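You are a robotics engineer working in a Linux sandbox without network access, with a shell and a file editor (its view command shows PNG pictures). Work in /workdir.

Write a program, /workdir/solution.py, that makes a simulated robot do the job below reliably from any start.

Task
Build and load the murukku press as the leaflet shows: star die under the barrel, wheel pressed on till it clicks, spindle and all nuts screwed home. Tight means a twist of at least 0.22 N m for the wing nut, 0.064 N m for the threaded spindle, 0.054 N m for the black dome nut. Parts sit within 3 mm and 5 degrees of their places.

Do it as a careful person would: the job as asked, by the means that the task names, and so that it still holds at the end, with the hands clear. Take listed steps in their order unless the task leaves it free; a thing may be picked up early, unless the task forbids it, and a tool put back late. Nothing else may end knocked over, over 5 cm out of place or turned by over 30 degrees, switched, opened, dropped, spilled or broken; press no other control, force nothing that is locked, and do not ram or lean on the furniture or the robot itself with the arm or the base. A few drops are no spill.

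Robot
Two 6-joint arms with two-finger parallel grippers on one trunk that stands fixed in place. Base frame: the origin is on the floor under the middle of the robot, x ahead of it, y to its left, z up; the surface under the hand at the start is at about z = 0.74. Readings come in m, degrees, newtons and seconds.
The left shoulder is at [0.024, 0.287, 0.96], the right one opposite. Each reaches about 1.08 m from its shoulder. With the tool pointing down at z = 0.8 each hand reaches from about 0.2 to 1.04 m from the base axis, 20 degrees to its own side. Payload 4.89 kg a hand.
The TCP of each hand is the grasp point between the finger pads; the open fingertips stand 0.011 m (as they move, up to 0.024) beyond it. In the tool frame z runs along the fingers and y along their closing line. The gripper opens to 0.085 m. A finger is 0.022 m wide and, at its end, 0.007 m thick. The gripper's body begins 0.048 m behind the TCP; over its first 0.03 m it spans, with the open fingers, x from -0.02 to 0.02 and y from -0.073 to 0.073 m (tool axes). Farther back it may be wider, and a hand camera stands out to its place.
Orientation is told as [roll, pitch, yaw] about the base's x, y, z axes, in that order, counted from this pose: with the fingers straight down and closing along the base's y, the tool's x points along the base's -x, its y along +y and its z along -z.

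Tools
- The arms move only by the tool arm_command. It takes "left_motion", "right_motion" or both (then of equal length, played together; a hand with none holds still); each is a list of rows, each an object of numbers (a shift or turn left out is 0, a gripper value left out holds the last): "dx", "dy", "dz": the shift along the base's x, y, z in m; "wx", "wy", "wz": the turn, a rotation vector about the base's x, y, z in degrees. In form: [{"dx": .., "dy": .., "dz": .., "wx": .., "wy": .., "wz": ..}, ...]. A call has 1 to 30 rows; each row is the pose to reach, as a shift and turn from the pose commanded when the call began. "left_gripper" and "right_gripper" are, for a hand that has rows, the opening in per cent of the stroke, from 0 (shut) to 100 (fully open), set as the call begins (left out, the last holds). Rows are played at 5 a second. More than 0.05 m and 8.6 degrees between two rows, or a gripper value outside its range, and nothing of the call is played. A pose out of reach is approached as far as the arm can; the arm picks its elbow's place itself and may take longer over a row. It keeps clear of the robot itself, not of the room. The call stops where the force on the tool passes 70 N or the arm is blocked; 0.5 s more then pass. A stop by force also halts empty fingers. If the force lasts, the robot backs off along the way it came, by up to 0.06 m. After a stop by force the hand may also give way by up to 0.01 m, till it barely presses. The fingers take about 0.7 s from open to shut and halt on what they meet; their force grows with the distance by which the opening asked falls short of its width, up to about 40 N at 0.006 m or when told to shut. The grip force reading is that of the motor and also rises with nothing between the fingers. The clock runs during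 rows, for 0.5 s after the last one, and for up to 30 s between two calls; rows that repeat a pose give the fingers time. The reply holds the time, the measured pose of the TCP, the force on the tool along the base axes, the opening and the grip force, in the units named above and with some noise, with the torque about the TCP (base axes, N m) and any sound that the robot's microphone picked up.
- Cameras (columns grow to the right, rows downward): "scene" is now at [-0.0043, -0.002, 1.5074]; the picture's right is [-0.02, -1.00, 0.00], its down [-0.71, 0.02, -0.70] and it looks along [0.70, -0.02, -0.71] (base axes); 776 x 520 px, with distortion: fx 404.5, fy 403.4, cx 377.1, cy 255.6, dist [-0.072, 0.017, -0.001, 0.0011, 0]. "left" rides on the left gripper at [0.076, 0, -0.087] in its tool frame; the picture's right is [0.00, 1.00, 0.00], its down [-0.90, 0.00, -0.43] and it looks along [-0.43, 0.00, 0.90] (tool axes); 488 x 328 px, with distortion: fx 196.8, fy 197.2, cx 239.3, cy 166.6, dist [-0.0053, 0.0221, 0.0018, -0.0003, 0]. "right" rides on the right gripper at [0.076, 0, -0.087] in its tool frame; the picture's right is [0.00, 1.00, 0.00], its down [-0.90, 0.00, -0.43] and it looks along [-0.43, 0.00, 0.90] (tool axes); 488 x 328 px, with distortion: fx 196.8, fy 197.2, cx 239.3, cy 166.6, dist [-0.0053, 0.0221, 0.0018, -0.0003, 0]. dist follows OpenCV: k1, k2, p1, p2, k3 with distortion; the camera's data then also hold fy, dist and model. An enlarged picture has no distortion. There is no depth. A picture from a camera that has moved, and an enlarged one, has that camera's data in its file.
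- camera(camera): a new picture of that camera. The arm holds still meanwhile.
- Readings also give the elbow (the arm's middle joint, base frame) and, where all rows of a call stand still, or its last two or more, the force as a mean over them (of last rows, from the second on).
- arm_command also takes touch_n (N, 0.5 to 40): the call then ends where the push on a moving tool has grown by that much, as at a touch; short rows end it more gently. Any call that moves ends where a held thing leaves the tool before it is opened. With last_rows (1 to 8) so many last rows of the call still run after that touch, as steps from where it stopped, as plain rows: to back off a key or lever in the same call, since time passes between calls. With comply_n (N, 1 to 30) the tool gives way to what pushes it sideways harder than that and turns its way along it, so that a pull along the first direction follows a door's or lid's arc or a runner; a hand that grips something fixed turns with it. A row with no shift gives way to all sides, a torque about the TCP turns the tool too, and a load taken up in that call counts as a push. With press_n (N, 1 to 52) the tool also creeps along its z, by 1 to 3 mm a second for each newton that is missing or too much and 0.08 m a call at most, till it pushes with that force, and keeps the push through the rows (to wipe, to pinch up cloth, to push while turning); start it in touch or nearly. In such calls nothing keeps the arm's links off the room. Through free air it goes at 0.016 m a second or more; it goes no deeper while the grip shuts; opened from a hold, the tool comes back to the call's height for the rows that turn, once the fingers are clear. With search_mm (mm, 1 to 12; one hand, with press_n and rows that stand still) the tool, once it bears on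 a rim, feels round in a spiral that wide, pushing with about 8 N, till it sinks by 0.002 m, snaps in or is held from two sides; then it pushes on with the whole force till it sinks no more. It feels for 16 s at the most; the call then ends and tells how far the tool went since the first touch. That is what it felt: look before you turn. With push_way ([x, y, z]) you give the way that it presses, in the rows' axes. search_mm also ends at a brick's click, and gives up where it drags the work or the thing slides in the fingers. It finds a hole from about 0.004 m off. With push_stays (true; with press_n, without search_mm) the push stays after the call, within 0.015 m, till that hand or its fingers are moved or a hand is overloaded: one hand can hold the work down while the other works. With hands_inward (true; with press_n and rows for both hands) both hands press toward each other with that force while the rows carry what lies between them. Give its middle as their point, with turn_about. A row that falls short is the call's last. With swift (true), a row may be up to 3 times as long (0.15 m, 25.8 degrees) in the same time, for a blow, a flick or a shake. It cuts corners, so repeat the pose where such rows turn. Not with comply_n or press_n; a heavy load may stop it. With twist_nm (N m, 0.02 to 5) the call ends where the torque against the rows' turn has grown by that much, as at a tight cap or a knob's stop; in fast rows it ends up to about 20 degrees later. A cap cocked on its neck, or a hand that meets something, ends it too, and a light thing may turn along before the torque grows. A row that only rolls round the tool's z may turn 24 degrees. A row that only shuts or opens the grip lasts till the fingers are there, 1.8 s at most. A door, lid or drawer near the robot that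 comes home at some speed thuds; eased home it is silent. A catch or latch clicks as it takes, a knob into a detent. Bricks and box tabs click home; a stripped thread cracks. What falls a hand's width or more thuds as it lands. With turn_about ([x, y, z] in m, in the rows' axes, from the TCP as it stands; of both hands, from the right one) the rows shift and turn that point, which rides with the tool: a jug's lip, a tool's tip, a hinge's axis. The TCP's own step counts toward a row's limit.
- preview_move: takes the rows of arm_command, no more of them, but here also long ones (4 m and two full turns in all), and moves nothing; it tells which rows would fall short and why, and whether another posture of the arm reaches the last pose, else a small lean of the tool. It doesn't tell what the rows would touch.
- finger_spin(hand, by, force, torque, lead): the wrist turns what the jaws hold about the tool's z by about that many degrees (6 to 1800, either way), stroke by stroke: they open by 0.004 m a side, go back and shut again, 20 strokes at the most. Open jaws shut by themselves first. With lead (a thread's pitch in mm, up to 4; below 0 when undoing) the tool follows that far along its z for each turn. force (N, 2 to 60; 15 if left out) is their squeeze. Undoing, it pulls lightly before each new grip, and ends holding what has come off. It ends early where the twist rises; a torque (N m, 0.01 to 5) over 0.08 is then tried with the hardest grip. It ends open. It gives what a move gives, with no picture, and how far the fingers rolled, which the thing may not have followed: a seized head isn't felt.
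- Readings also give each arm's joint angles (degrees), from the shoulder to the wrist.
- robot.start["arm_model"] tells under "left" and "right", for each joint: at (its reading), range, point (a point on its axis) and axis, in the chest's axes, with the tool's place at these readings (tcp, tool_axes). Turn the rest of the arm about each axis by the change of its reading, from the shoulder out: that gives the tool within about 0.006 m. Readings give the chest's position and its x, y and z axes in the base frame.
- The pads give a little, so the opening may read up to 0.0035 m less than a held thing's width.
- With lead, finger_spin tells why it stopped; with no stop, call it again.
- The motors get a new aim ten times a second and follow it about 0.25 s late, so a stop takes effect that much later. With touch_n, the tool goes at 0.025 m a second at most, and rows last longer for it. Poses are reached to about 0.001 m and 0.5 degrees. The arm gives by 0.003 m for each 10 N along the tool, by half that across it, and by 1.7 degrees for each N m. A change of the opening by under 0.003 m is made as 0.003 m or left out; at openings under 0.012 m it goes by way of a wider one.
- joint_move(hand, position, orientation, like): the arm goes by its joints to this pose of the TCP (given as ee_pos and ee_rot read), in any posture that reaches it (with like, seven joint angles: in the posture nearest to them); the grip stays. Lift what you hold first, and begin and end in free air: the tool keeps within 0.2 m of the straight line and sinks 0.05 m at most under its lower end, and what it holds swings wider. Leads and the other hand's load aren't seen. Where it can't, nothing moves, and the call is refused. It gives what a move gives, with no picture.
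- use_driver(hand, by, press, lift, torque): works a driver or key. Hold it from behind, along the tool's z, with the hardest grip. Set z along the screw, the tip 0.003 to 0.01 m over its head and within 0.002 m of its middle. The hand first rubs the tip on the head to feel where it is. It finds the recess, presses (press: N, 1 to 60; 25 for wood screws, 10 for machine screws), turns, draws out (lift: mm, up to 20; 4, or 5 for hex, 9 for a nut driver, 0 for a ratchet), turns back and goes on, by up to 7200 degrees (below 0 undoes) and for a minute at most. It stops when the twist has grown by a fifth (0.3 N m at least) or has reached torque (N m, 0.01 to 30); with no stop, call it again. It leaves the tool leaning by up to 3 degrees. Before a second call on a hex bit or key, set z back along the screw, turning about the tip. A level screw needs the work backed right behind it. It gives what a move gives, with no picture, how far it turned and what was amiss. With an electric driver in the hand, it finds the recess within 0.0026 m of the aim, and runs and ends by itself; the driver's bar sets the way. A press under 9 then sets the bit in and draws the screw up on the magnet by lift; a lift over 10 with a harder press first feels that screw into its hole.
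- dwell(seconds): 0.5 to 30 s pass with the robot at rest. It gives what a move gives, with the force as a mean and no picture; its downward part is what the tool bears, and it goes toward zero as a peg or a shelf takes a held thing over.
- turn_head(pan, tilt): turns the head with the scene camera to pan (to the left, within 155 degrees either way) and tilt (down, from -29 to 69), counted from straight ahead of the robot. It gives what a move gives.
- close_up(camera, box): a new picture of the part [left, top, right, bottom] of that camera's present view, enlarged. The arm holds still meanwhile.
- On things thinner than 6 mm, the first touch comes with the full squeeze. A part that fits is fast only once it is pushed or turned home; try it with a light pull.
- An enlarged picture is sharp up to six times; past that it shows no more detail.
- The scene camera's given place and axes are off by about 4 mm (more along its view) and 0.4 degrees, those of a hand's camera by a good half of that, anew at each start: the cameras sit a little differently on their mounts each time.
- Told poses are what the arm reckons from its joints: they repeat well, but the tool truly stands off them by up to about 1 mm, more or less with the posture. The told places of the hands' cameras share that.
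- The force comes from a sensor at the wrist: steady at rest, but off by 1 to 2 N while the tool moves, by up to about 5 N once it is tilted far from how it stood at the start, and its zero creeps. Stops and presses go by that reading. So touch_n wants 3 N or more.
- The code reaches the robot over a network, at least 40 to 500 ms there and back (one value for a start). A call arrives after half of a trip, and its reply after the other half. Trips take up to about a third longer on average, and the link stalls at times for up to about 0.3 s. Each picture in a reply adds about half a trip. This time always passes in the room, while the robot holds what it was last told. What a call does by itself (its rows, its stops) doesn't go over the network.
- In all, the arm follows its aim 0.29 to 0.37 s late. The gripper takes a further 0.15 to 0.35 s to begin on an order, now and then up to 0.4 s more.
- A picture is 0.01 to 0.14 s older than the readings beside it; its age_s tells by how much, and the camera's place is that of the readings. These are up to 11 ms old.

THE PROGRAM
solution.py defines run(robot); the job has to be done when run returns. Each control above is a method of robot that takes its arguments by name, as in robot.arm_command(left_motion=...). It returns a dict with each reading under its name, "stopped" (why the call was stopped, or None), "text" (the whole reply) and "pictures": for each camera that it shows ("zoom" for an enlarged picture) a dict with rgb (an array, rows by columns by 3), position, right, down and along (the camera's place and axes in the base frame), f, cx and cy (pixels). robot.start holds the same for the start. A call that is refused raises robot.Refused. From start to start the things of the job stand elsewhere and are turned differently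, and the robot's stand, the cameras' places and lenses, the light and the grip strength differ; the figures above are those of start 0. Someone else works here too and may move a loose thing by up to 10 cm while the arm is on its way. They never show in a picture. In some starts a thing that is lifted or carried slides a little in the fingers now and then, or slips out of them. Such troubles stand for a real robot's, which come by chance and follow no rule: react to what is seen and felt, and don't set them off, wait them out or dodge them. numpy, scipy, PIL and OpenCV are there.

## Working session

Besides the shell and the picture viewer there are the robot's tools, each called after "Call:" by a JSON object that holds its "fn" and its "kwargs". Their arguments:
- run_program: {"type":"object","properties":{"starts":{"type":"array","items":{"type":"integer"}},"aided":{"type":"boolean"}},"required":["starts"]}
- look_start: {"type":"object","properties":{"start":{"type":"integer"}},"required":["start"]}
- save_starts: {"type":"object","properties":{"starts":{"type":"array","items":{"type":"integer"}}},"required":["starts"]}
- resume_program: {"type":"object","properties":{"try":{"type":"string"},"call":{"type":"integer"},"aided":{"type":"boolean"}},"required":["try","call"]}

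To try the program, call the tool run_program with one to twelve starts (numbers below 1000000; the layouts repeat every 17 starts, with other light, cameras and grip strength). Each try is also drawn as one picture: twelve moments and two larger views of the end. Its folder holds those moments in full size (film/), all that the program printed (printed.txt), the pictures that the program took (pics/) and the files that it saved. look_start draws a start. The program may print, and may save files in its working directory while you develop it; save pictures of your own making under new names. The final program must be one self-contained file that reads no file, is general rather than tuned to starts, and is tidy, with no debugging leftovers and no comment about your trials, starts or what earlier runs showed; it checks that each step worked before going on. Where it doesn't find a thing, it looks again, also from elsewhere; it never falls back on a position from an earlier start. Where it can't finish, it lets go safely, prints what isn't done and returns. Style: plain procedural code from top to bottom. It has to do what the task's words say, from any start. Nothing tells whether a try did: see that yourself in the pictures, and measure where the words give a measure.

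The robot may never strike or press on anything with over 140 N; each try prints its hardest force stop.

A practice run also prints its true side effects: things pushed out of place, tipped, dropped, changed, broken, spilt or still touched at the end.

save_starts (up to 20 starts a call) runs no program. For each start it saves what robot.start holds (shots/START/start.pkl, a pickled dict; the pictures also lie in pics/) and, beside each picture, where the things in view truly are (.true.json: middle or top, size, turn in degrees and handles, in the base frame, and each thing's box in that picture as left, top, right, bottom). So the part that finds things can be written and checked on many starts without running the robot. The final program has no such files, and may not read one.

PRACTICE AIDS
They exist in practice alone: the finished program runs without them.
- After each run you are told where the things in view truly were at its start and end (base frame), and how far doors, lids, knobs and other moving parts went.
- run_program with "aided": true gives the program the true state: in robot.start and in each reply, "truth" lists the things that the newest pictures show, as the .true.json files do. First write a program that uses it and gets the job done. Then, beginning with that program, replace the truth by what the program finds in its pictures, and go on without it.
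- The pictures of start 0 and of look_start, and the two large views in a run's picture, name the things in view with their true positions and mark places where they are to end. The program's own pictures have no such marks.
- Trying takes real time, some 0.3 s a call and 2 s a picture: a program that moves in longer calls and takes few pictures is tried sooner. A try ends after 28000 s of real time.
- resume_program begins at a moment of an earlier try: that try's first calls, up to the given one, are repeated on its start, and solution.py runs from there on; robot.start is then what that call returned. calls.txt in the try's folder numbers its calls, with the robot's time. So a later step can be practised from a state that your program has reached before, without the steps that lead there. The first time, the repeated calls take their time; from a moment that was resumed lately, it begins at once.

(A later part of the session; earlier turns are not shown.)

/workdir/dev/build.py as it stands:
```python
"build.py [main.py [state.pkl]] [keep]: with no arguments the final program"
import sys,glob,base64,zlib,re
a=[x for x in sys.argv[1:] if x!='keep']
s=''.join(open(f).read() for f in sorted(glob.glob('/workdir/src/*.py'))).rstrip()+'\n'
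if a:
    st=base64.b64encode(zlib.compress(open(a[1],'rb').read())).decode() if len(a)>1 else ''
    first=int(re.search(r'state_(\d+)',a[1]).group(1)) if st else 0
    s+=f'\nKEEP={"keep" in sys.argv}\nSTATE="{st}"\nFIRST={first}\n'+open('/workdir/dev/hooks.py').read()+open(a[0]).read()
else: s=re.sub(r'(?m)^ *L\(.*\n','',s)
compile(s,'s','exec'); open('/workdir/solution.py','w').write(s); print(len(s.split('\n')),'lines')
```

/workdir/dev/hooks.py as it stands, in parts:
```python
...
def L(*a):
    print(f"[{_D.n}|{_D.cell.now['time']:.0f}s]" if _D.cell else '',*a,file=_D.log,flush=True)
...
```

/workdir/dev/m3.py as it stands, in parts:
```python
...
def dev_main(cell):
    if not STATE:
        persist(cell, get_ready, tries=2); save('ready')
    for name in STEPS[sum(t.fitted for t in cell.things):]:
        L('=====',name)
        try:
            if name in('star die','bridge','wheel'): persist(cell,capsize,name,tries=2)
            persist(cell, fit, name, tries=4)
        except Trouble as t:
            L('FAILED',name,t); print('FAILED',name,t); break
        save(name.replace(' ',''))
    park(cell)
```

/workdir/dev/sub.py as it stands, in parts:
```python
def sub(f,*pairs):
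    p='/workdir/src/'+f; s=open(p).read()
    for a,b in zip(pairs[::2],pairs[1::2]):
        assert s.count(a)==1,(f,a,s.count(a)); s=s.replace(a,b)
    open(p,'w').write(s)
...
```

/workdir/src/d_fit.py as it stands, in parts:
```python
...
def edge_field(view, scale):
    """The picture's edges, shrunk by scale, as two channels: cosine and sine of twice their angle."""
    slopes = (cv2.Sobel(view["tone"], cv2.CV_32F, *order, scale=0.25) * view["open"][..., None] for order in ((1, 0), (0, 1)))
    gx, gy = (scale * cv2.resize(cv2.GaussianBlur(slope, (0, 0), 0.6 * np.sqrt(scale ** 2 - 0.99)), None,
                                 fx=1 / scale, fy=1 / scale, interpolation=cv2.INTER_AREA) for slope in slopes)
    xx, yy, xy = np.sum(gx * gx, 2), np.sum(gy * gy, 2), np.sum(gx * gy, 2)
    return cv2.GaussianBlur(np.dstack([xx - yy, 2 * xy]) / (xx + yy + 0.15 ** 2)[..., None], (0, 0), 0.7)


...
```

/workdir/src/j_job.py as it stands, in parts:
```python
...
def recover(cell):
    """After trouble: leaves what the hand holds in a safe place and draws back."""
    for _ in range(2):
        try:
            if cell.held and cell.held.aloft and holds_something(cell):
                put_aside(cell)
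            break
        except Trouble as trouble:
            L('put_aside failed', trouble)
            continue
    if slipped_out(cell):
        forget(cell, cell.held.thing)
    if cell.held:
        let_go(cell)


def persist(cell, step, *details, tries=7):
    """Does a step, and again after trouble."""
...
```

```bash
cd /workdir; cat src/c_parts.py src/e_find.py; cat dev/hooks.py
```

```text
# ---------------------------------------------------------------- the kit (mm; origin under the base's middle)

SIDES = (1, -1)
STUD_Y, SIDE_RING_Y, PLATE_TOP, DECK_TOP, STUD_TOP = 58, 115.5, 7.9, 52, 160.2
STUDS = [ring(0, 3.8, DECK_TOP, STUD_TOP, y=side * STUD_Y) for side in SIDES]
BASE = [box(-55.3, 55.3, -150.7, 150.7, 0, PLATE_TOP), box(-36, 36, -72, 72, 41.5, DECK_TOP),
        box(-36, 36, 54, 72, PLATE_TOP, 41.5), box(-36, 36, -72, -54, PLATE_TOP, 41.5),
        box(50.4, 56.4, -39.5, 39.5, PLATE_TOP, 18.8), ring(29.65, 33, DECK_TOP, 55.7),
        marks([(0, 0, 20.6, DECK_TOP)]),
        *[ring(29, 32.8, PLATE_TOP, 11, y=side * SIDE_RING_Y) for side in SIDES],
        *STUDS]

BOARD_LOW, BOARD_HIGH, BOARD_THICKNESS = MM * np.array([-230, -430]), MM * np.array([110, 430]), 12 * MM
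AREA_LOW, AREA_HIGH = MM * np.array([-250, -540]), MM * np.array([260, 540])
TABLE_HEIGHT = 0.74
HOLDERS = [ring(6.5, 14.3, 0, 28.3, 53.7, -365),
           *[ring(0, 3, 0, 8, x, y) for x, y in ((-100, -200), (-100, -275), (-176, -270))],
           *[ring(0, radius, 0, top, x, y) for x, radius, top in ((-20, 6, 10), (-20, 3.3, 15), (60, 3, 20))
             for y in (-210, -265)],
           *[box(-60, -20, y - 4, y + 4, 0, 10) for y in (255, 335)]]
LEAFLET, LEAFLET_ROOM = [box(0, 1, -214, 214, 0, 306)], [box(-10, 10, -250, 250, -15, 325)]

DIE = [ring(25.7, 27.95, 1.3, 12), ring(0, 26.65, 0, 3), marks([(0, 0, 25, 3)])]
WING = [(7.5, 2.6), (15.9, 7.1), (18.25, 16.6), (17.1, 18.9), (12.8, 19.7), (10.6, 18.9), (7, 12)]
PAN_RIM = np.c_[rounded(49.7, 51.6, 9), np.full(16, 12.6)]


def kind(shape, colour, grips, count=1, spin=0, rests=(0, 90, 180), homes=(), fill=0.9, ridged=False, give=0, clear=0.45,
         either_way=False):
    """A kind of part, standing on its origin as it does in the press.

    A grip is (point between the pads, width, how far the fingertips reach past it, closing directions).
    spin is the turn after which the part looks the same (0: round), rests are the tilts it can lie at,
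    and homes the places of its holders on the board."""
    cloud, sparse = (np.r_[points, points[points[:, 2] < points[:, 2].min() + 1e-6] * (0.95, 0.95, 0)]
                     for points in (surface(shape, 2 * MM), surface(shape, 4 * MM)))
    hull = ConvexHull(np.concatenate([loop for solid in shape for loop in solid.get("loops", ())] + [cloud[cloud[:, 2] == 0]]))
    return SimpleNamespace(shape=shape, colour=colour, grips=grips, count=count, spin=spin, rests=rests, homes=homes,
                           lying=next((tilt for tilt in rests if 80 < tilt < 120), None),
                           fill=fill, ridged=ridged, clear=clear, either_way=either_way, give=give * MM, cloud=cloud, faces=hull.equations,
                           sparse=np.r_[sparse, hull.points[hull.vertices]],
                           middle=(cloud.min(0) + cloud.max(0)) / 2, radius=np.ptp(cloud, axis=0).max() / 2)


ALL_ROUND = range(0, 360, 15)
DIE_GRIPS = [((0, 0, 9), 56, 4, ALL_ROUND), ((0, 0, 4.5), 56, 3, ALL_ROUND)]
KINDS = {
    "catch pan": kind([marks(lines=list(zip(PAN_RIM, np.roll(PAN_RIM, 1, 0)))), box(-58, -50.2, -16, 16, 9.6, 30),
                       unseen(prism(rounded(49, 51, 9), 0, 12))], "steel",
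                      [((-54, 0, 23), 8, 7.5, (90, 270))], spin=360, rests=(0,)),
    "steel die": kind(DIE, "steel", DIE_GRIPS, count=2, rests=(0, 180)),
    "star die": kind(DIE, "brass", DIE_GRIPS, rests=(0, 180), fill=0.7),
    "barrel": kind([ring(22.2, 24.55, 1.2, 62), ring(21.45, 23.35, 0, 61.4)], "brass",
                   [((0, 0, z), 49, 10, ALL_ROUND) for z in (50, 36, 20)], rests=(0, 90), fill=0.6),
    "dough": kind(smooth([ring(0, 17.4, 0, 2.8, top=19.5), ring(0, 19.5, 2.8, 33.2),
                          ring(0, 19.5, 33.2, 36, top=17.4)]), "dough", [((0, 0, 26), 39, 7, ALL_ROUND)],
                  rests=(0, 90), fill=0.75, give=6.5, clear=0.4, either_way=True),
    "piston": kind([ring(0, 21.2, 1.5, 10), ring(0, 9, 10, 36)], "steel", [((0, 0, 31), 18, 4.5, ALL_ROUND)],
                   rests=(0, 115, 180)),
    "sleeve": kind([ring(4.5, 7.95, 0.8, 84)], "steel", [((0, 0, z), 16, 9, ALL_ROUND) for z in (72, 52)], count=2,
                   rests=(0, 90), homes=[(60, -210, 0), (60, -265, 0)], fill=0.25, either_way=True),
    "bridge": kind([box(-15, 15, -72.8, 72.8, 0, 12), ring(6.1, 13.5, 12, 22),
                    marks([(0, side * STUD_Y, 4.3, 12) for side in SIDES])], "green",
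                   [((0, 0, 7), 30, 5, (90, 270)), ((0, 0, 18), 27, 4, ALL_ROUND)], spin=180,
                   homes=[(-40, 295, 10)]),
    "washer": kind([ring(4.8, 9.95, 0.4, 2.4)], "steel", [((0, 0, 1.2), 20, -2, ALL_ROUND)], count=2, rests=(0,),
                   homes=[(-20, -210, 10), (-20, -265, 10)], either_way=True),
    "wing nut": kind([ring(4.4, 8.3, 0, 12), *[prism(WING, -1.7, 1.7, turn(Z, a) @ turn(X, 90), False)
                                               for a in (0, 180)]], "brass",
                     [((0, 0, 6), 16.5, 3.5, (0, 180)), ((0, 0, 15.5), 36.5, 4.5, (90, 270))], count=2, spin=180,
                     fill=0.55),
    "spindle": kind([ring(0, 4.3, 1.2, 59), ring(0, 12.4, 59, 71.5), ring(0, 4.2, 71.5, 89), ring(0, 2.5, 89, 97),
                     unseen(ring(0, 5, 1.2, 59))], "steel", [((0, 0, 65.3), 25.5, 5, ALL_ROUND)],
                    rests=(69, 76, 83, 90, 97, 104), fill=0.75, ridged=True, clear=0.3),
    "wheel": kind([ring(30.8, 38.9, 1.3, 8), ring(5.1, 11, 1.3, 18),
                   *[box(10, 32, -4.1, 4.1, 2.4, 7, turn(Z, a)) for a in (0, 120, 240)]], "red",
                  [((0, 0, 13.5), 22, 3.5, ALL_ROUND), ((0, 0, 4.5), 77.8, 4, ALL_ROUND)], spin=120, rests=(0, 165),
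                  fill=0.55),
    "dome nut": kind([ring(0, 10.9, 0.6, 12.6), ring(0, 10.9, 12.6, 17.1, top=7), marks([(0, 0, 4.5, 0.6)])], "black",
                     [((0, 0, z), 22, bite, ALL_ROUND) for z, bite in ((7.5, 4.5), (9.5, 3.5), (4, 3.5))], fill=0.45),
}


# ---------------------------------------------------------------- the gripper (mm, tool frame)

STROKE = 85.3 * MM
CAMERA = shift(0.0755, 0, -0.0874) @ turn(Y, -25.48) @ turn(Z, 90)
PAD_EDGES = [marks(lines=[line for s in SIDES for line in (
    ((11, s * 43.85, -26.4), (11, s * 43.85, 5)), ((11, s * 48.94, -26.4), (11, s * 48.94, 5)),
    ((11, s * 43.85, -26.4), (11, s * 48.94, -26.4)), ((-11, s * 42.48, -20.4), (-11, s * 42.48, 5)),
    ((-5, s * 42.48, 11), (5, s * 42.48, 11)), ((10.04, s * 43.85, 8.85), (10.04, s * 48.94, 8.85)))])]
FINGER = [prism(rounded(11, 18.75, 5.5) - (0, 18.75), -6.4, 0, turn(X, 90)), box(-8, 8, 0, 12.5, -45, -6.5),
          box(-14, 14, -2, 33, -62, -44)]
BODY = [box(-20, 20, -76, 76, -95, -48), ring(0, 38, -170, -95), box(-56, -32, -15, 15, -125, -82),
        box(62, 98, -15, 15, -118, -81), box(35, 70, -15, 15, -128, -100)]
FINGER_POINTS = np.r_[surface(FINGER[:2], 3.5 * MM), surface(FINGER[2:], 7 * MM)]
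BODY_POINTS = surface(BODY, 12 * MM)


def fingertip(width):
    """How far the fingertips stand beyond the TCP at this opening."""
    return MM * (np.sqrt(57.15 ** 2 - (width / MM / 2 - 4.9) ** 2) - 31.9)


def finger_frames(width):
    return [turn(Z, a) @ shift(0, width / 2, fingertip(width)) for a in (0, 180)]


# ---------------------------------------------------------------- finding the parts in pictures

# Colours as log(red / green), log(blue / green) and log(brightness), each relative to the mat's.
COLOURS = {"mat": [(0, 0, 0), (0, 0, -0.35), (0, 0, 0.5)], "wood": [(0.14, -0.57, 0.25), (0.14, -0.55, -0.3)],
           "green": [(-0.66, -0.57, 0.2), (-0.6, -0.55, -0.5), (-0.4, -0.48, 0.6)],
           "red": [(0.8, -0.36, -0.4), (1.1, -0.3, -1.2)],
           "steel": [(-0.15, -0.28, 0.3), (-0.15, -0.28, 1.0)], "black": [(-0.13, -0.22, -0.8), (-0.1, -0.2, -1.5)],
           "brass": [(0.1, -1.1, 0.5), (0.3, -1.05, -0.6), (-0.1, -0.9, 1.1)], "dough": [(0.02, -0.68, 0.85)]}
MAT_HUE = np.array([0.17, 0.25])
LIFT = 35 * MM


def colour_mask(view, colour):
    if "colours" not in view:
        tone = np.log(cv2.GaussianBlur(view["rgb"].astype(np.float32), (0, 0), 1) + 4)
        hues = np.dstack([tone[..., 0] - tone[..., 1], tone[..., 2] - tone[..., 1], tone[..., 1]])
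        mat = np.linalg.norm(hues[..., :2] - MAT_HUE, axis=2) < 0.15
        hues -= np.median(hues[mat], 0) if mat.mean() > 0.05 else np.r_[MAT_HUE, np.median(hues[..., 2]) - 0.25]
        far = [np.min([np.sum(((hues - np.float32(tint)) * np.float32((1.4, 1, 0.3))) ** 2, 2) for tint in tints], 0)
               for tints in COLOURS.values()]
        view["colours"] = np.argmin(far, 0)
    return view["colours"] == list(COLOURS).index(colour)


def in_picture(view, points, border=0.0):
    pixels = project(view, points)
    return np.all((pixels > border) & (pixels < np.array(view["rgb"].shape[1::-1]) - 1 - border), -1)


def covered(view, blocks):
    """The pixels that these (shape, pose) pairs take up."""
    mask = np.zeros(view["rgb"].shape[:2], np.uint8)
    for shape, pose in blocks:
        for solid in shape:
            if "loops" in solid:
                local = apply(inverse(view["eye"]) @ pose, np.concatenate(solid["loops"]))
                if local[:, 2].min() > 0.01:
                    corners = view["centre"] + view["f"] * local[:, :2] / local[:, 2:]
                    cv2.fillConvexPoly(mask, cv2.convexHull(np.round(corners).astype(np.int32)), 1)
    return mask


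def disc(view, point, size):
    across = int(size / pixel_size(view, point)) | 1
    return cv2.getStructuringElement(cv2.MORPH_ELLIPSE, (across, across))


def colour_share(views, part, pose, colour=None):
    """How much of the part's outline, as far as it is in sight, is filled with its own or this colour."""
    points, right, seen = apply(pose, part.sparse), 0, 1
    for view in views:
        inside, shown = covered(view, [(part.shape, pose)]), np.zeros(view["rgb"].shape[:2], np.uint8)
        for pixel in project(view, points[in_sight(view["blocks"], points, view["eye"][:3, 3])]):
            cv2.circle(shown, pixel.astype(int).tolist(), int(3 * MM / pixel_size(view, points[0])) + 1, 1, -1)
        right += np.sum(inside & shown & colour_mask(view, colour or part.colour))
        seen += np.sum(inside & shown)
    return right / seen


def prepared(views, part, point):
    """Shiny ridges are smoothed over, so that only the outline of a ridged part is left."""
    if not part.ridged:
        return views
    return [view | {"tone": cv2.GaussianBlur(cv2.morphologyEx(view["tone"], cv2.MORPH_CLOSE, disc(view, point, 5 * MM)),
                                             (0, 0), 1)} for view in views]


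def on_board(cell, points, border=0.0):
    flat = apply(inverse(cell.base), points)[..., :2]
    return np.all((flat > BOARD_LOW + border) & (flat < BOARD_HIGH - border), -1)


def ground(cell, points, margin=0.0):
    return cell.base[2, 3] - BOARD_THICKNESS * ~on_board(cell, points, -margin)


def resting(cell, part, point, rotation):
    """The part, so turned, with its middle over the point and its lowest spot on the ground."""
    pose = shift(*point) @ rotation @ shift(*-part.middle)
    points = apply(pose, part.sparse)
    return shift(z=np.max(ground(cell, points) - points[:, 2])) @ pose


def resting_poses(cell, part, point, step):
    """The ways in which the part may lie at this point: flat, or leaning over the board's edge."""
    outs = [out for out in np.array([X, -X, Y, -Y]) @ cell.base[:3, :3].T
            if on_board(cell, point - part.radius * out) and not on_board(cell, point + 12 * MM * out)]
    poses = []
    for tilt in part.rests:
        for yaw in range(0, 360 if tilt % 180 else part.spin or 1, step):
            rotation = turn(Z, yaw) @ turn(X, tilt)
            poses.append(resting(cell, part, point, rotation))
            for out in outs:
                beyond = next(spot for spot in point + MM * np.outer(range(0, 20, 2), out)
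                              if not on_board(cell, spot - 3 * MM * out))
                leaning = [resting(cell, part, beyond, turn(np.cross(Z, out), lean) @ rotation) for lean in range(6, 30, 2)]
                poses.append(min(leaning, key=lambda pose: apply(pose, part.middle)[2]))
    return poses


def tumbled_poses(cell, part, point):
    """The part at this point, turned every way and raised clear of the ground."""
    step = 15 if part.radius > 20 * MM else 20
    poses = [resting(cell, part, point, turn(Z, yaw) @ turn(X, tilt) @ turn(Z, roll - np.sign(90 - tilt) * yaw))
             for tilt in range(0, 181, step) for roll in range(0, part.spin or 1, step + 10)
             for yaw in np.linspace(0, 360, int(360 / step * np.sin(np.radians(tilt))) + 1, endpoint=False)]
    return [shift(z=max(point[2] - apply(pose, part.middle)[2], 0)) @ pose for pose in poses]


def settled(cell, part, pose):
    """The pose with the small errors in its height and slope taken out; None unless it lies on level ground."""
    facing = -part.faces[:, :3] @ pose[2, :3]
    foot = part.faces[np.argmax(facing / -(part.faces @ np.r_[part.middle, 1])), :3]
    down, middle = pose[:3, :3] @ foot, apply(pose, part.middle)
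    level = resting(cell, part, middle, aligned(moved_to(pose, (0, 0, 0)), down, -Z))
    points = apply(level, part.sparse)
    feet = points[points[:, 2] < points[:, 2].min() + 0.5 * MM]
    near = angle(down, -Z) < 5 and np.linalg.norm(apply(level, part.middle) - middle) < 3 * MM
    return level if near and np.all(feet[:, 2] - ground(cell, feet) < MM) else None


def flipped(part, pose):
    return pose @ turned_about(np.eye(4), part.middle, X, 180)


def blobs(cell, view, colour, heights):
    """Patches of this colour that nothing known explains: (point at each of the heights, area in square mm)."""
    centre = at_height(view, np.array(view["rgb"].shape[1::-1]) / 2, cell.base[2, 3])
    known = view["blocks"] + scenery(cell) + [(LEAFLET_ROOM, cell.leaflet @ shift(-10 * MM))]
    mask = colour_mask(view, colour) > cv2.dilate(covered(view, known), disc(view, centre, 9 * MM))
    mask = cv2.morphologyEx(mask.astype(np.uint8), cv2.MORPH_CLOSE, disc(view, centre, 4 * MM))
    flat = apply(inverse(cell.base), at_height(view, np.c_[columns, rows], cell.base[2, 3] + 5 * MM))[:, :2]
    mask[rows, columns] = np.all((flat > AREA_LOW) & (flat < AREA_HIGH), 1)
    mask = cv2.morphologyEx(mask, cv2.MORPH_OPEN, disc(view, centre, 3 * MM))
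    _, _, stats, middles = cv2.connectedComponentsWithStats(mask)
    return [(point, area * (pixel_size(view, point) / MM) ** 2) for height in heights
            for point, area in zip(at_height(view, middles[1:], cell.base[2, 3] + height * MM), stats[1:, 4])]


def the_press(cell):
    """The press as far as it is built, as (shape, pose) pairs."""
    return [(BASE, cell.base)] + [(KINDS[thing.name].shape, thing.pose) for thing in cell.things if thing.fitted]


def scenery(cell, without=None):
    """All that is known to stand on the table, as (shape, pose) pairs."""
    return [(BASE, cell.base), (HOLDERS, cell.base), (LEAFLET, cell.leaflet)] + [
        (KINDS[thing.name].shape, thing.pose) for thing in cell.things if thing is not without]


def candidates(cell, views, name):
    """Fits of the part at all the unexplained patches of its colour: (quality, pose), best first.
    A standing sleeve mirrors the mat, so that only its top shows."""
    part, heights = KINDS[name], (10, 80) if name == "sleeve" else (10,)
    size = np.prod(np.sort(np.ptp(part.cloud, axis=0))[1:]) / MM ** 2
    patches = sorted((patch for view in views for patch in blobs(cell, view, part.colour, heights)), key=lambda p: -p[1])
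    tried, found = [], []
    for point, area in patches:
        seeing = [view for view in views if in_picture(view, point, 5)]
        if area < 0.07 * size or not seeing or any(np.linalg.norm(point - other) < 12 * MM for other in tried):
            continue
        tried.append(point)
        doubt = np.clip(max(0.8 * part.radius / MM, 0.6 * np.sqrt(area)), 14, 36)
        pose, _, share = locate(prepared(seeing, part, point), part.shape, resting_poses(cell, part, point, 15),
                                grid(doubt, doubt, 3, 1.5), 1.3 * MM, 3, (3, 3, 1.5, 6, 6, 6))
        found.append((share * min(colour_share(seeing, part, pose) / part.fill, 1), pose))
    return sorted(found, key=lambda pair: -pair[0])


def loose(name, pose):
    return SimpleNamespace(name=name, pose=pose, fitted=False, placed=False, lift=LIFT)


def middle_of(thing):
    return apply(thing.pose, KINDS[thing.name].middle)


def missing(cell, name):
    return KINDS[name].count - sum(thing.name == name for thing in cell.things)


def forget(cell, thing):
    cell.things = [other for other in cell.things if other is not thing]


def add_thing(cell, thing):
    """Notes a part if one of its kind is missing, no other is in its place and it wasn't sought there in vain."""
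    taken = [middle_of(other) for other in cell.things] + [point for name, point in cell.mistaken if name == thing.name]
    if missing(cell, thing.name) and all(np.linalg.norm(point - middle_of(thing)) > 14 * MM for point in taken):
        cell.things.append(thing)


def spot_parts(cell, views):
    """Finds the loose parts in the pictures: on their holders, then anywhere. For those that don't show
    clearly, what was known before counts for more than a faint likeness."""
    before, faint = [thing for thing in cell.things if not thing.fitted], []
    cell.things = [thing for thing in cell.things if thing.fitted]
    for name, part in KINDS.items():
        for home in (cell.base @ shift(*MM * np.array(home)) for home in part.homes):
            seeing = [view for view in views if in_picture(view, apply(home, part.middle), 10)]
            if seeing and missing(cell, name):
                pose, _, share = locate(seeing, part.shape, [home], grid(3, 3, 0, 1), MM, 1, (2, 2, 1, 1, 1, 2))
                if share > 0.45:
                    add_thing(cell, loose(name, pose))
    for name in sorted(KINDS, key=lambda name: -KINDS[name].radius * (0.8 if name == "barrel" else 1)):
        for quality, pose in candidates(cell, views, name) if missing(cell, name) else ():
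            if quality > 0.42:
                add_thing(cell, loose(name, pose))
            elif quality > 0.15:
                faint.append((quality, loose(name, pose)))
    for thing in before + [thing for _, thing in sorted(faint, key=lambda pair: -pair[0])]:
        add_thing(cell, thing)

# ======== DEV HOOKS
import pickle,time,base64,os,zlib,json
np.set_printoptions(precision=2,suppress=True,linewidth=170)
_D=SimpleNamespace(cell=None,n=0,log=open('log.txt','w'),rec=[],k=0,truth={},moves=open('moves.txt','w'))
def L(*a):
    print(f"[{_D.n}|{_D.cell.now['time']:.0f}s]" if _D.cell else '',*a,file=_D.log,flush=True)
def rel(T):
    R=inverse(_D.cell.base)@T if getattr(_D.cell,'base',None) is not None else T
    return f"{(R[:3,3]*1000).round(1)} tilt {angle(R[:3,2],Z):.1f} dir {heading(R[:3,2]):.0f} yaw {heading(R[:3,0]):.0f}"
class _Robot:
    def __init__(s,r): s.r=r; s.start=r.start; s.Refused=r.Refused
    def __getattr__(s,k):
        def f(**a):
            r=getattr(s.r,k)(**a); _D.n+=1
            if r.get('truth'): _D.truth[_D.n]=r['truth']
            if k=='arm_command': print(_D.n,json.dumps([a,{x:r[x] for x in r if x.endswith(('ee_pos','ee_rot','stopped','text'))}]),file=_D.moves,flush=True)
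            if k not in('close_up','camera','preview_move'):
                h='left' if 'left_motion' in a or a.get('hand')=='left' else 'right'
                o={x:y for x,y in a.items() if 'motion' not in x}
                if r['stopped'] or set(o)-{h+'_gripper'} or len(a.get(h+'_motion',[]))==1 or 'sound' in r['text'].lower() or 'heard' in r['text'].lower():
                    b=_D.cell.base[:3,3] if getattr(_D.cell,'base',None) is not None else 0
                    extra=[l for l in r['text'].split('\n') if not l.startswith(('time','left','right','chest','head'))]
                    L('   >',k[:3],h[0],len(a.get(h+'_motion',[])),{x.replace(h+'_',''):np.round(y,3).tolist() for x,y in o.items()},((np.array(r[h+'_ee_pos'])-b)*1000).round(1),np.array(r[h+'_ee_rot']),'F',np.array(r[h+'_force']),'T',np.array(r[h+'_torque']),'w',round(r[h+'_width']*1000,1),r[h+'_grasp_force'],' '.join(extra).replace('the force on the tool changed by as much as was asked','TOUCH').split('; the commanded pose')[0][:400] if 'search_mm' not in a and 'press_n' not in a else ' '.join(extra)[:500])
            return r
        return f
_locate=locate
def locate(views,shape,guesses,offsets,*a,**k):
    t0=time.time(); res=_locate(views,shape,guesses,offsets,*a,**k)
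    who=sys._getframe(1).f_code.co_name
    if who not in('candidates','spot_parts'):
        name=([n for n,p in KINDS.items() if p.shape is shape]+['-'])[0].replace('steel ','')
        L(' locate',who,name,rel(res[0]),f'share {res[2]:.2f} moved {np.linalg.norm(res[0][:3,3]-guesses[0][:3,3])*1000:.1f}mm {angle(res[0][:3,2],guesses[0][:3,2]):.1f}deg {time.time()-t0:.1f}s')
        ims=[]
        for v in views[:3]:
            im=v['rgb'].copy(); _,px,_=outline_in(v,shape,res[0],6)
            for u,w in px: cv2.circle(im,(int(round(u*8)),int(round(w*8))),6,(0,255,0),-1,cv2.LINE_AA,3)
            ims.append(cv2.resize(im,(488,327)))
        _D.k+=1; cv2.imwrite(f'fit_{_D.n:04d}_{_D.k:03d}_{who}_{name.replace(" ","")}.jpg',np.hstack(ims)[:,:,::-1])
        if KEEP: _D.rec.append((who,name,[{x:v[x] for x in('rgb','eye','f','centre')}|{'blocks':v['blocks']} for v in views],guesses[0],res[0],res[2],_D.n))
    return res
import sys,traceback
def save(tag):
    c=_D.cell; pickle.dump({k:v for k,v in vars(c).items() if k not in('robot','now','fixed')},open(f'state_{_D.n:04d}_{tag}.pkl','wb'))
def dev_cell(robot):
    c=new_cell(_Robot(robot)); _D.cell=c
    if STATE:
        vars(c).update(pickle.loads(zlib.decompress(base64.b64decode(STATE)))); note_fixtures(c); _D.n=FIRST
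        for t in c.things: vars(t).update({'placed':False,'lift':LIFT}|vars(t))
        if c.held: vars(c.held).update({'aloft':True,'way_out':[],'bite':1}|vars(c.held))
    return c
def run(robot):
    c=dev_cell(robot)
    try: dev_main(c)
    except Exception: L(traceback.format_exc()); print(traceback.format_exc()[-150:])
    finally:
        if KEEP: pickle.dump(_D.rec,open('rec.pkl','wb'))
        if _D.truth: pickle.dump(_D.truth,open('truth.pkl','wb'))
```

```bash
cd /workdir; cat > /tmp/e.py <<'EOF'
exec(open('/workdir/dev/sub.py').read())
sub('d_fit','''    gx, gy = (scale * cv2.resize(''','''    gx, gy = (np.float32(scale) * cv2.resize(''')
sub('j_job','''        except Trouble as trouble:
            L('TROUBLE', trouble)
''','''        except Exception as trouble:
            L('TROUBLE', trouble, '' if isinstance(trouble, Trouble) else 'CRASH ' + traceback.format_exc())
''','''    except Trouble as trouble:
        print(f"Stopped because''','''    except Exception as trouble:
        print(f"Stopped because''')
EOF
cat dev/sub.py; python3 /tmp/e.py; sed -i 's/if name in(.star die.,.bridge.,.wheel.): persist(cell,capsize,name,tries=2)/if name in("star die","bridge","wheel"): try_capsize(cell,name)/' dev/m3.py
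cat >> dev/m3.py <<'EOF'
def try_capsize(cell,name):
    try: persist(cell,capsize,name,tries=4)
    except Trouble as t: L('capsize failed',t)
EOF
sed -i 's/persist(cell, fit, name, tries=4)/persist(cell, fit, name)/' dev/m3.py; cat dev/m3.py; python3 dev/build.py dev/m3.py; sed -n 1,25p src/a_geom.py
```

```text
def sub(f,*pairs):
    p='/workdir/src/'+f; s=open(p).read()
    for a,b in zip(pairs[::2],pairs[1::2]):
        assert s.count(a)==1,(f,a,s.count(a)); s=s.replace(a,b)
    open(p,'w').write(s)
def swap(f,start,end,new):
    "replace from the text start up to (not including) the text end; end None = end of file"
    p='/workdir/src/'+f; s=open(p).read(); i=s.index(start); j=len(s) if end is None else s.index(end,i+1)
    open(p,'w').write(s[:i]+new+s[j:])
# capsize test: each listed part is put down wrong way up, then the step is done
def capsize(cell,name):
    thing=find(cell,name); part=KINDS[name]
    for goal in (115,112,105,90):
        places=tilted_seats(cell,thing,goal,(180,120,240),90*(name=='wing nut'))
        plan=plan_move(cell,thing,places)
        if plan: break
    L('CAPSIZE',name,goal,plan is not None)
    if plan: pick(cell,plan); set_down(cell); thing.placed=False
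_turn_home=turn_home
def turn_home(cell,screw):
    if cell.held.thing.name=='spindle': _turn_home(cell,screw)
    else: screw.length=screw.pitch/2
def dev_main(cell):
    if not STATE:
        persist(cell, get_ready, tries=2); save('ready')
    for name in STEPS[sum(t.fitted for t in cell.things):]:
        L('=====',name)
        try:
            if name in("star die","bridge","wheel"): try_capsize(cell,name)
            persist(cell, fit, name)
        except Trouble as t:
            L('FAILED',name,t); print('FAILED',name,t); break
        save(name.replace(' ',''))
    park(cell)
def try_capsize(cell,name):
    try: persist(cell,capsize,name,tries=4)
    except Trouble as t: L('capsize failed',t)
2081 lines
import itertools
from types import SimpleNamespace

import cv2
import numpy as np
from numpy.linalg import inv as inverse
from scipy.spatial import ConvexHull, cKDTree
from scipy.spatial.transform import Rotation

# ---------------------------------------------------------------- frames

MM = 0.001
X, Y, Z = np.eye(3)
HANDS = ("left", "right")
DOWN = np.diag([-1.0, 1.0, -1.0, 1.0])
MIRROR = np.diag([1.0, -1.0, 1.0, 1.0])


def shift(x=0.0, y=0.0, z=0.0):
    T = np.eye(4)
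    T[:3, 3] = x, y, z
    return T


def turn(axis, degrees=1.0):Traceback (most recent call last):
  File "/tmp/e.py", line 2, in <module>
    sub('d_fit','''    gx, gy = (scale * cv2.resize(''','''    gx, gy = (np.float32(scale) * cv2.resize(''')
    ~~~^^^^^^^^^^^^^^^^^^^^^^^^^^^^^^^^^^^^^^^^^^^^^^^^^^^^^^^^^^^^^^^^^^^^^^^^^^^^^^^^^^^^^^^^^^^^^^^^^^^^^
  File "<string>", line 2, in sub
FileNotFoundError: [Errno 2] No such file or directory: '/workdir/src/d_fit'
```

```bash
cd /workdir; sed -i "s/'d_fit'/'d_fit.py'/; s/'j_job'/'j_job.py'/" /tmp/e.py; python3 /tmp/e.py; python3 dev/build.py dev/m3.py; grep -n "np.float32(scale)\|except Exception" solution.py
```

```text
2081 lines
483:    gx, gy = (np.float32(scale) * cv2.resize(cv2.GaussianBlur(slope, (0, 0), 0.6 * np.sqrt(scale ** 2 - 0.99)), None,
1964:        except Exception as trouble:
1984:    except Exception as trouble:
2049:    except Exception: L(traceback.format_exc()); print(traceback.format_exc()[-150:])
```

Call:
{"fn": "run_program", "kwargs": {"starts": [8,13], "aided": true}}

```text
start 8: the program ran to its end; ended at 1718 s after 668 calls; force stops 0; side effects: none; picture: runs/032_start8/film.png
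truly, at the start (base frame, m): catch pan middle [0.531, 0.462, 0.767], turned 68.0 degrees; brass star die middle [0.659, 0.484, 0.757], turned 71.0 degrees; spare steel die middle [0.568, -0.003, 0.758], turned 78.0 degrees; spare steel die middle [0.484, -0.096, 0.758], turned 19.0 degrees; brass barrel middle [0.78, 0.403, 0.783], turned 106.0 degrees; dough log middle [0.603, 0.245, 0.77], turned 15.0 degrees; piston middle [0.478, 0.151, 0.77], turned 157.0 degrees; green bridge bar middle [0.665, 0.345, 0.773], turned -90.0 degrees; pillar sleeve middle [0.765, -0.16, 0.794], turned -90.0 degrees; thick washer middle [0.685, -0.16, 0.763], turned -90.0 degrees; pillar sleeve middle [0.765, -0.215, 0.794], turned -90.0 degrees; thick washer middle [0.685, -0.215, 0.763], turned -90.0 degrees; wing nut middle [0.815, -0.059, 0.76], turned 68.0 degrees; wing nut middle [0.542, -0.262, 0.76], turned -26.0 degrees; threaded spindle middle [0.797, -0.274, 0.763], turned -169.0 degrees; red hand wheel middle [0.645, -0.315, 0.761], turned -90.0 degrees
truly, at the end (base frame, m): catch pan middle [0.702, 0.051, 0.775], turned -90.0 degrees; brass star die middle [0.706, 0.05, 0.81], turned 175.0 degrees; spare steel die middle [0.705, 0.165, 0.766], turned 91.0 degrees; spare steel die middle [0.706, -0.066, 0.766], turned 12.0 degrees; brass barrel middle [0.706, 0.05, 0.838], turned 107.0 degrees; dough log middle [0.708, 0.049, 0.825], turned 27.0 degrees; piston middle [0.706, 0.05, 0.861], turned 159.0 degrees; green bridge bar middle [0.706, 0.05, 0.899], turned -90.0 degrees; pillar sleeve middle [0.706, 0.108, 0.846], turned -90.0 degrees; thick washer middle [0.706, 0.108, 0.901], turned -81.0 degrees; pillar sleeve middle [0.706, -0.009, 0.846], turned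 -60.0 degrees; thick washer middle [0.706, -0.008, 0.901], turned -94.0 degrees; wing nut middle [0.705, -0.008, 0.919], turned 141.0 degrees; wing nut middle [0.705, 0.108, 0.919], turned 16.0 degrees; threaded spindle middle [0.706, 0.05, 0.938], turned -175.0 degrees; red hand wheel middle [0.645, -0.315, 0.761], turned -90.0 degrees
FAILED spindle the spindle isn't to be found

start 13: the program ran to its end; ended at 1585 s after 625 calls; force stops 0; side effects: none; picture: runs/032_start13/film.png
truly, at the start (base frame, m): catch pan middle [0.657, 0.427, 0.767], turned -96.0 degrees; brass star die middle [0.59, 0.202, 0.758], turned 30.0 degrees; spare steel die middle [0.572, 0.018, 0.757], turned 47.0 degrees; spare steel die middle [0.653, -0.309, 0.758], turned -173.0 degrees; brass barrel middle [0.866, 0.331, 0.783], turned -178.0 degrees; dough log middle [0.708, 0.306, 0.77], turned -151.0 degrees; piston middle [0.665, 0.092, 0.77], turned 140.0 degrees; green bridge bar middle [0.765, 0.345, 0.773], turned -90.0 degrees; pillar sleeve middle [0.865, -0.16, 0.794], turned -90.0 degrees; thick washer middle [0.785, -0.16, 0.763], turned -90.0 degrees; pillar sleeve middle [0.865, -0.215, 0.794], turned -90.0 degrees; thick washer middle [0.785, -0.215, 0.763], turned -90.0 degrees; wing nut middle [0.568, -0.378, 0.748], turned 115.0 degrees; wing nut middle [0.641, -0.207, 0.76], turned 175.0 degrees; threaded spindle middle [0.904, -0.302, 0.763], turned -117.0 degrees; red hand wheel middle [0.765, -0.387, 0.759], turned -125.0 degrees
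truly, at the end (base frame, m): catch pan middle [0.802, 0.051, 0.775], turned -90.0 degrees; brass star die middle [0.805, 0.05, 0.81], turned -1.0 degrees; spare steel die middle [0.805, 0.167, 0.766], turned 90.0 degrees; spare steel die middle [0.805, -0.066, 0.766], turned -168.0 degrees; brass barrel middle [0.805, 0.05, 0.838], turned -179.0 degrees; dough log middle [0.805, 0.051, 0.825], turned -162.0 degrees; piston middle [0.804, 0.051, 0.861], turned 140.0 degrees; green bridge bar middle [0.805, 0.05, 0.899], turned -91.0 degrees; pillar sleeve middle [0.805, 0.109, 0.846], turned -88.0 degrees; thick washer middle [0.806, 0.109, 0.901], turned -89.0 degrees; pillar sleeve middle [0.805, -0.008, 0.846], turned -88.0 degrees; thick washer middle [0.805, -0.008, 0.901], turned -96.0 degrees; wing nut middle [0.805, 0.108, 0.919], turned -30.0 degrees; wing nut middle [0.805, -0.008, 0.919], turned -174.0 degrees; threaded spindle middle [0.805, 0.05, 0.928], turned 128.0 degrees; red hand wheel middle [0.805, 0.05, 0.961], turned 151.0 degrees
```

```bash
cd /workdir; W=220 dev/lg 032_start8 | grep -E '=====|CAPSIZE|FAILED|TROUBLE|press |setdown|plan ' ; echo; W=220 dev/lg 032_start13 | grep -E '=====|CAPSIZE|FAILED|TROUBLE|press |setdown'
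```

```text
[40|62s] ===== catch pan
[44|100s] plan left 0.17 [-126.9 393.7 39.2] tilt 179.2 dir 35 yaw -112 -> [-62. -0. 48.6] tilt 180.0 dir -98 yaw 90
[65|152s] ===== steel die
[69|158s] plan right 0.67 [-136.8 -52.5 25. ] tilt 179.9 dir 80 yaw -148 -> [ 0. 115.5 33.3] tilt 180.0 dir -98 yaw -135
[88|212s] ===== steel die
[93|223s] plan right 0.61 [-220.8 -145.8 25.2] tilt 179.7 dir -1 yaw -128 -> [ 0. -115.5 33.3] tilt 180.0 dir -98 yaw -135
[109|258s] ===== star die
[114|269s] CAPSIZE star die 115 True
[132|327s] setdown plan star die left 8.03 [-161.8 410.9 21.8] tilt 129.7 dir -15 yaw 165 -> [-145.8 374. 33.1] tilt 119.9 dir 120 yaw 120 part [-152.2 385.1 26.3] tilt 69.9 dir 120 yaw 82
[150|411s] plan left 0.70 [-142.8 369.7 26. ] tilt 179.9 dir 80 yaw 135 -> [ 0. 0. 77.4] tilt 180.0 dir -98 yaw 135
[166|448s] ===== barrel
[170|455s] plan left 0.00 [ 75.2 353.5 62. ] tilt 179.9 dir 79 yaw 135 -> [ 0.5 0.2 116.8] tilt 180.0 dir -98 yaw 135
[186|490s] ===== dough
[190|495s] plan left 0.37 [-101.7 195.6 42.6] tilt 179.9 dir 79 yaw 165 -> [ 0.8 0.1 97.4] tilt 180.0 dir -98 yaw 165
[207|527s] ===== piston
[211|533s] plan left 0.18 [-226.8 101.5 51.4] tilt 179.7 dir 17 yaw 150 -> [ 0.8 0.1 142.6] tilt 180.0 dir -98 yaw 150
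[228|565s] ===== sleeve
[233|578s] plan right 0.41 [ 60.4 -210.2 87.4] tilt 179.9 dir 80 yaw -150 -> [ -0. 58. 140.2] tilt 180.0 dir -98 yaw -150
[251|622s] ===== sleeve
[256|634s] plan right 0.45 [ 58.6 -265.4 89. ] tilt 168.2 dir 8 yaw -150 -> [ 0. -58. 140.2] tilt 180.0 dir -98 yaw -150
[258|653s] TROUBLE the sleeve isn't where it was 
[262|658s] plan right 0.42 [ 60. -265.4 87.2] tilt 179.9 dir 79 yaw 180 -> [ 0. -58. 140.2] tilt 180.0 dir -98 yaw -150
[279|693s] ===== bridge
[284|703s] CAPSIZE bridge 115 True
[316|809s] setdown plan bridge right 6.30 [-188.3 280.3 28.1] tilt 119.9 dir 117 yaw 117 -> [-126.9 183.8 87.8] tilt 150.0 dir 140 yaw -40 part [-131.6 187.8 73. ] tilt 90.0 dir 140 yaw -130
[333|860s] plan left 2.26 [-149.8 203.5 81.1] tilt 115.0 dir -40 yaw 140 -> [ 0. -8.2 160.5] tilt 155.0 dir 90 yaw 90
[346|894s] TROUBLE the bridge doesn't go in 
[356|916s] plan left 2.37 [-146.9 199.7 82.9] tilt 120.0 dir -40 yaw 140 -> [ 0. -9.7 159.8] tilt 150.0 dir 90 yaw 90
[370|953s] TROUBLE the bridge doesn't go in 
[380|975s] plan left 2.26 [-145.4 198.6 81.1] tilt 115.0 dir -40 yaw 140 -> [ 0. -8.2 160.5] tilt 155.0 dir 90 yaw 90
[393|1010s] TROUBLE the bridge doesn't go in 
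[403|1034s] plan left 2.26 [-146.3 200.2 81. ] tilt 115.0 dir -40 yaw 140 -> [ 0. -8.2 160.5] tilt 155.0 dir 90 yaw 90
[423|1086s] ===== washer
[428|1098s] plan right 0.24 [ -19.6 -210.4 37.8] tilt 179.2 dir 125 yaw 180 -> [ 0. 58. 176.2] tilt 180.0 dir -98 yaw -165
[446|1138s] ===== washer
[451|1148s] plan right 0.19 [ -20. -265.4 38.4] tilt 179.2 dir 119 yaw -165 -> [ 0. -58. 176.2] tilt 180.0 dir -98 yaw -165
[468|1178s] ===== wing nut
[472|1184s] setdown plan wing nut right 4.19 [-171.2 -328.2 22.6] tilt 129.0 dir 63 yaw 64 -> [-198.3 -352.3 27.6] tilt 140.0 dir -30 yaw 150 part [-185. -360. 0.] tilt 0.0 dir 82 yaw 60
[486|1219s] plan right 1.07 [-183.3 -360.7 26.8] tilt 179.9 dir 80 yaw -121 -> [ 0. 58. 185.2] tilt 180.0 dir -98 yaw -120
[502|1261s] ===== wing nut
[506|1266s] setdown plan wing nut right 4.58 [ 115.7 -111.6 28.2] tilt 166.5 dir 159 yaw 158 -> [-145.2 169.3 28.1] tilt 165.0 dir -40 yaw -40 part [-132.5 158.6 8.5] tilt 90.0 dir 140 yaw -130
[522|1310s] setdown plan wing nut left 4.37 [-152.6 176. 23.3] tilt 128.9 dir -40 yaw -41 -> [-213.3 -22.7 27.6] tilt 140.0 dir 30 yaw -150 part [-200. -15. 0.] tilt 0.0 dir 82 yaw 120
[536|1345s] plan left 1.06 [-198.6 -14.6 27.8] tilt 179.9 dir 80 yaw 121 -> [ -0. -58. 185.2] tilt 180.0 dir -98 yaw 120
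[553|1387s] ===== spindle
[558|1398s] setdown plan spindle right 2.83 [ 117. -326.5 31.4] tilt 157.4 dir -173 yaw -173 -> [-173.7 210.6 31.5] tilt 157.0 dir -40 yaw -40 part [-118.2 164. 5.3] tilt 83.0 dir 140 yaw -130
[574|1442s] plan left 2.37 [-176.5 216.3 27.7] tilt 122.4 dir -40 yaw -40 -> [-10.4 -6. 220.5] tilt 155.0 dir 30 yaw -150
[593|1491s] TROUBLE the arm was stopped on its way (stopped in row 3 (left hand): the held thing left the tool; the commanded pose is now the measured one) 
[620|1565s] press [56. 0. 62.] tilt 0.1 dir -100 yaw -0
[624|1570s] press [ 24. -0. 134.] tilt 0.1 dir -100 yaw -0
[628|1591s] press [76. 8. 6.] tilt 0.1 dir -100 yaw -0
[666|1710s] TROUBLE the spindle isn't to be found 
[666|1710s] FAILED spindle the spindle isn't to be found

[40|62s] ===== catch pan
[48|113s] setdown plan piston left 0.00 [-139.6 42.4 51.7] tilt 179.9 dir 126 yaw 165 -> [-125. 105. 51.6] tilt 180.0 dir -12 yaw 165 part [-125. 105. -0.] tilt 0.0 dir 168 yaw -0
[82|185s] ===== steel die
[103|228s] ===== steel die
[124|278s] ===== star die
[128|284s] CAPSIZE star die 115 True
[148|346s] setdown plan star die left 7.49 [-189.4 361.7 18.9] tilt 115.0 dir -105 yaw -105 -> [-193.2 330.7 37.2] tilt 135.0 dir 60 yaw -120 part [-187.8 340.1 26.2] tilt 70.0 dir 60 yaw -35
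[182|466s] ===== barrel
[202|505s] ===== dough
[223|542s] ===== piston
[244|579s] ===== sleeve
[267|642s] ===== sleeve
[289|691s] ===== bridge
[294|703s] CAPSIZE bridge 115 True
[326|813s] setdown plan bridge left 6.29 [-184.6 284.4 25.5] tilt 119.9 dir 146 yaw 146 -> [-129.5 203.7 89.8] tilt 150.0 dir -140 yaw 40 part [-131.5 202. 73.1] tilt 90.0 dir -140 yaw -50
[355|895s] TROUBLE the bridge doesn't go in 
[384|968s] ===== washer
[408|1017s] ===== washer
[430|1057s] ===== wing nut
[434|1063s] setdown plan wing nut right 7.13 [-229. -423.7 16.3] tilt 156.0 dir -156 yaw 25 -> [-209.5 1.5 20. ] tilt 115.0 dir -60 yaw -60 part [-200. -15. 0.] tilt 0.0 dir 168 yaw 30
[466|1150s] ===== wing nut
[471|1160s] setdown plan wing nut right 3.58 [-163.3 -236.9 21.9] tilt 120.4 dir -95 yaw -94 -> [-181.3 -366.5 30.1] tilt 150.0 dir 30 yaw -150 part [-170. -360. 0.] tilt 0.0 dir 168 yaw 120
[502|1235s] ===== spindle
[506|1241s] setdown plan spindle right 3.86 [ 145.5 -361.1 21.1] tilt 169.0 dir -74 yaw -132 -> [-180.9 159.2 32.9] tilt 172.9 dir 140 yaw -40 part [-133.1 119. 5.3] tilt 82.9 dir 140 yaw -126
[561|1419s] ===== wheel
[566|1430s] CAPSIZE wheel 115 True
[601|1516s] ===== dome nut
```

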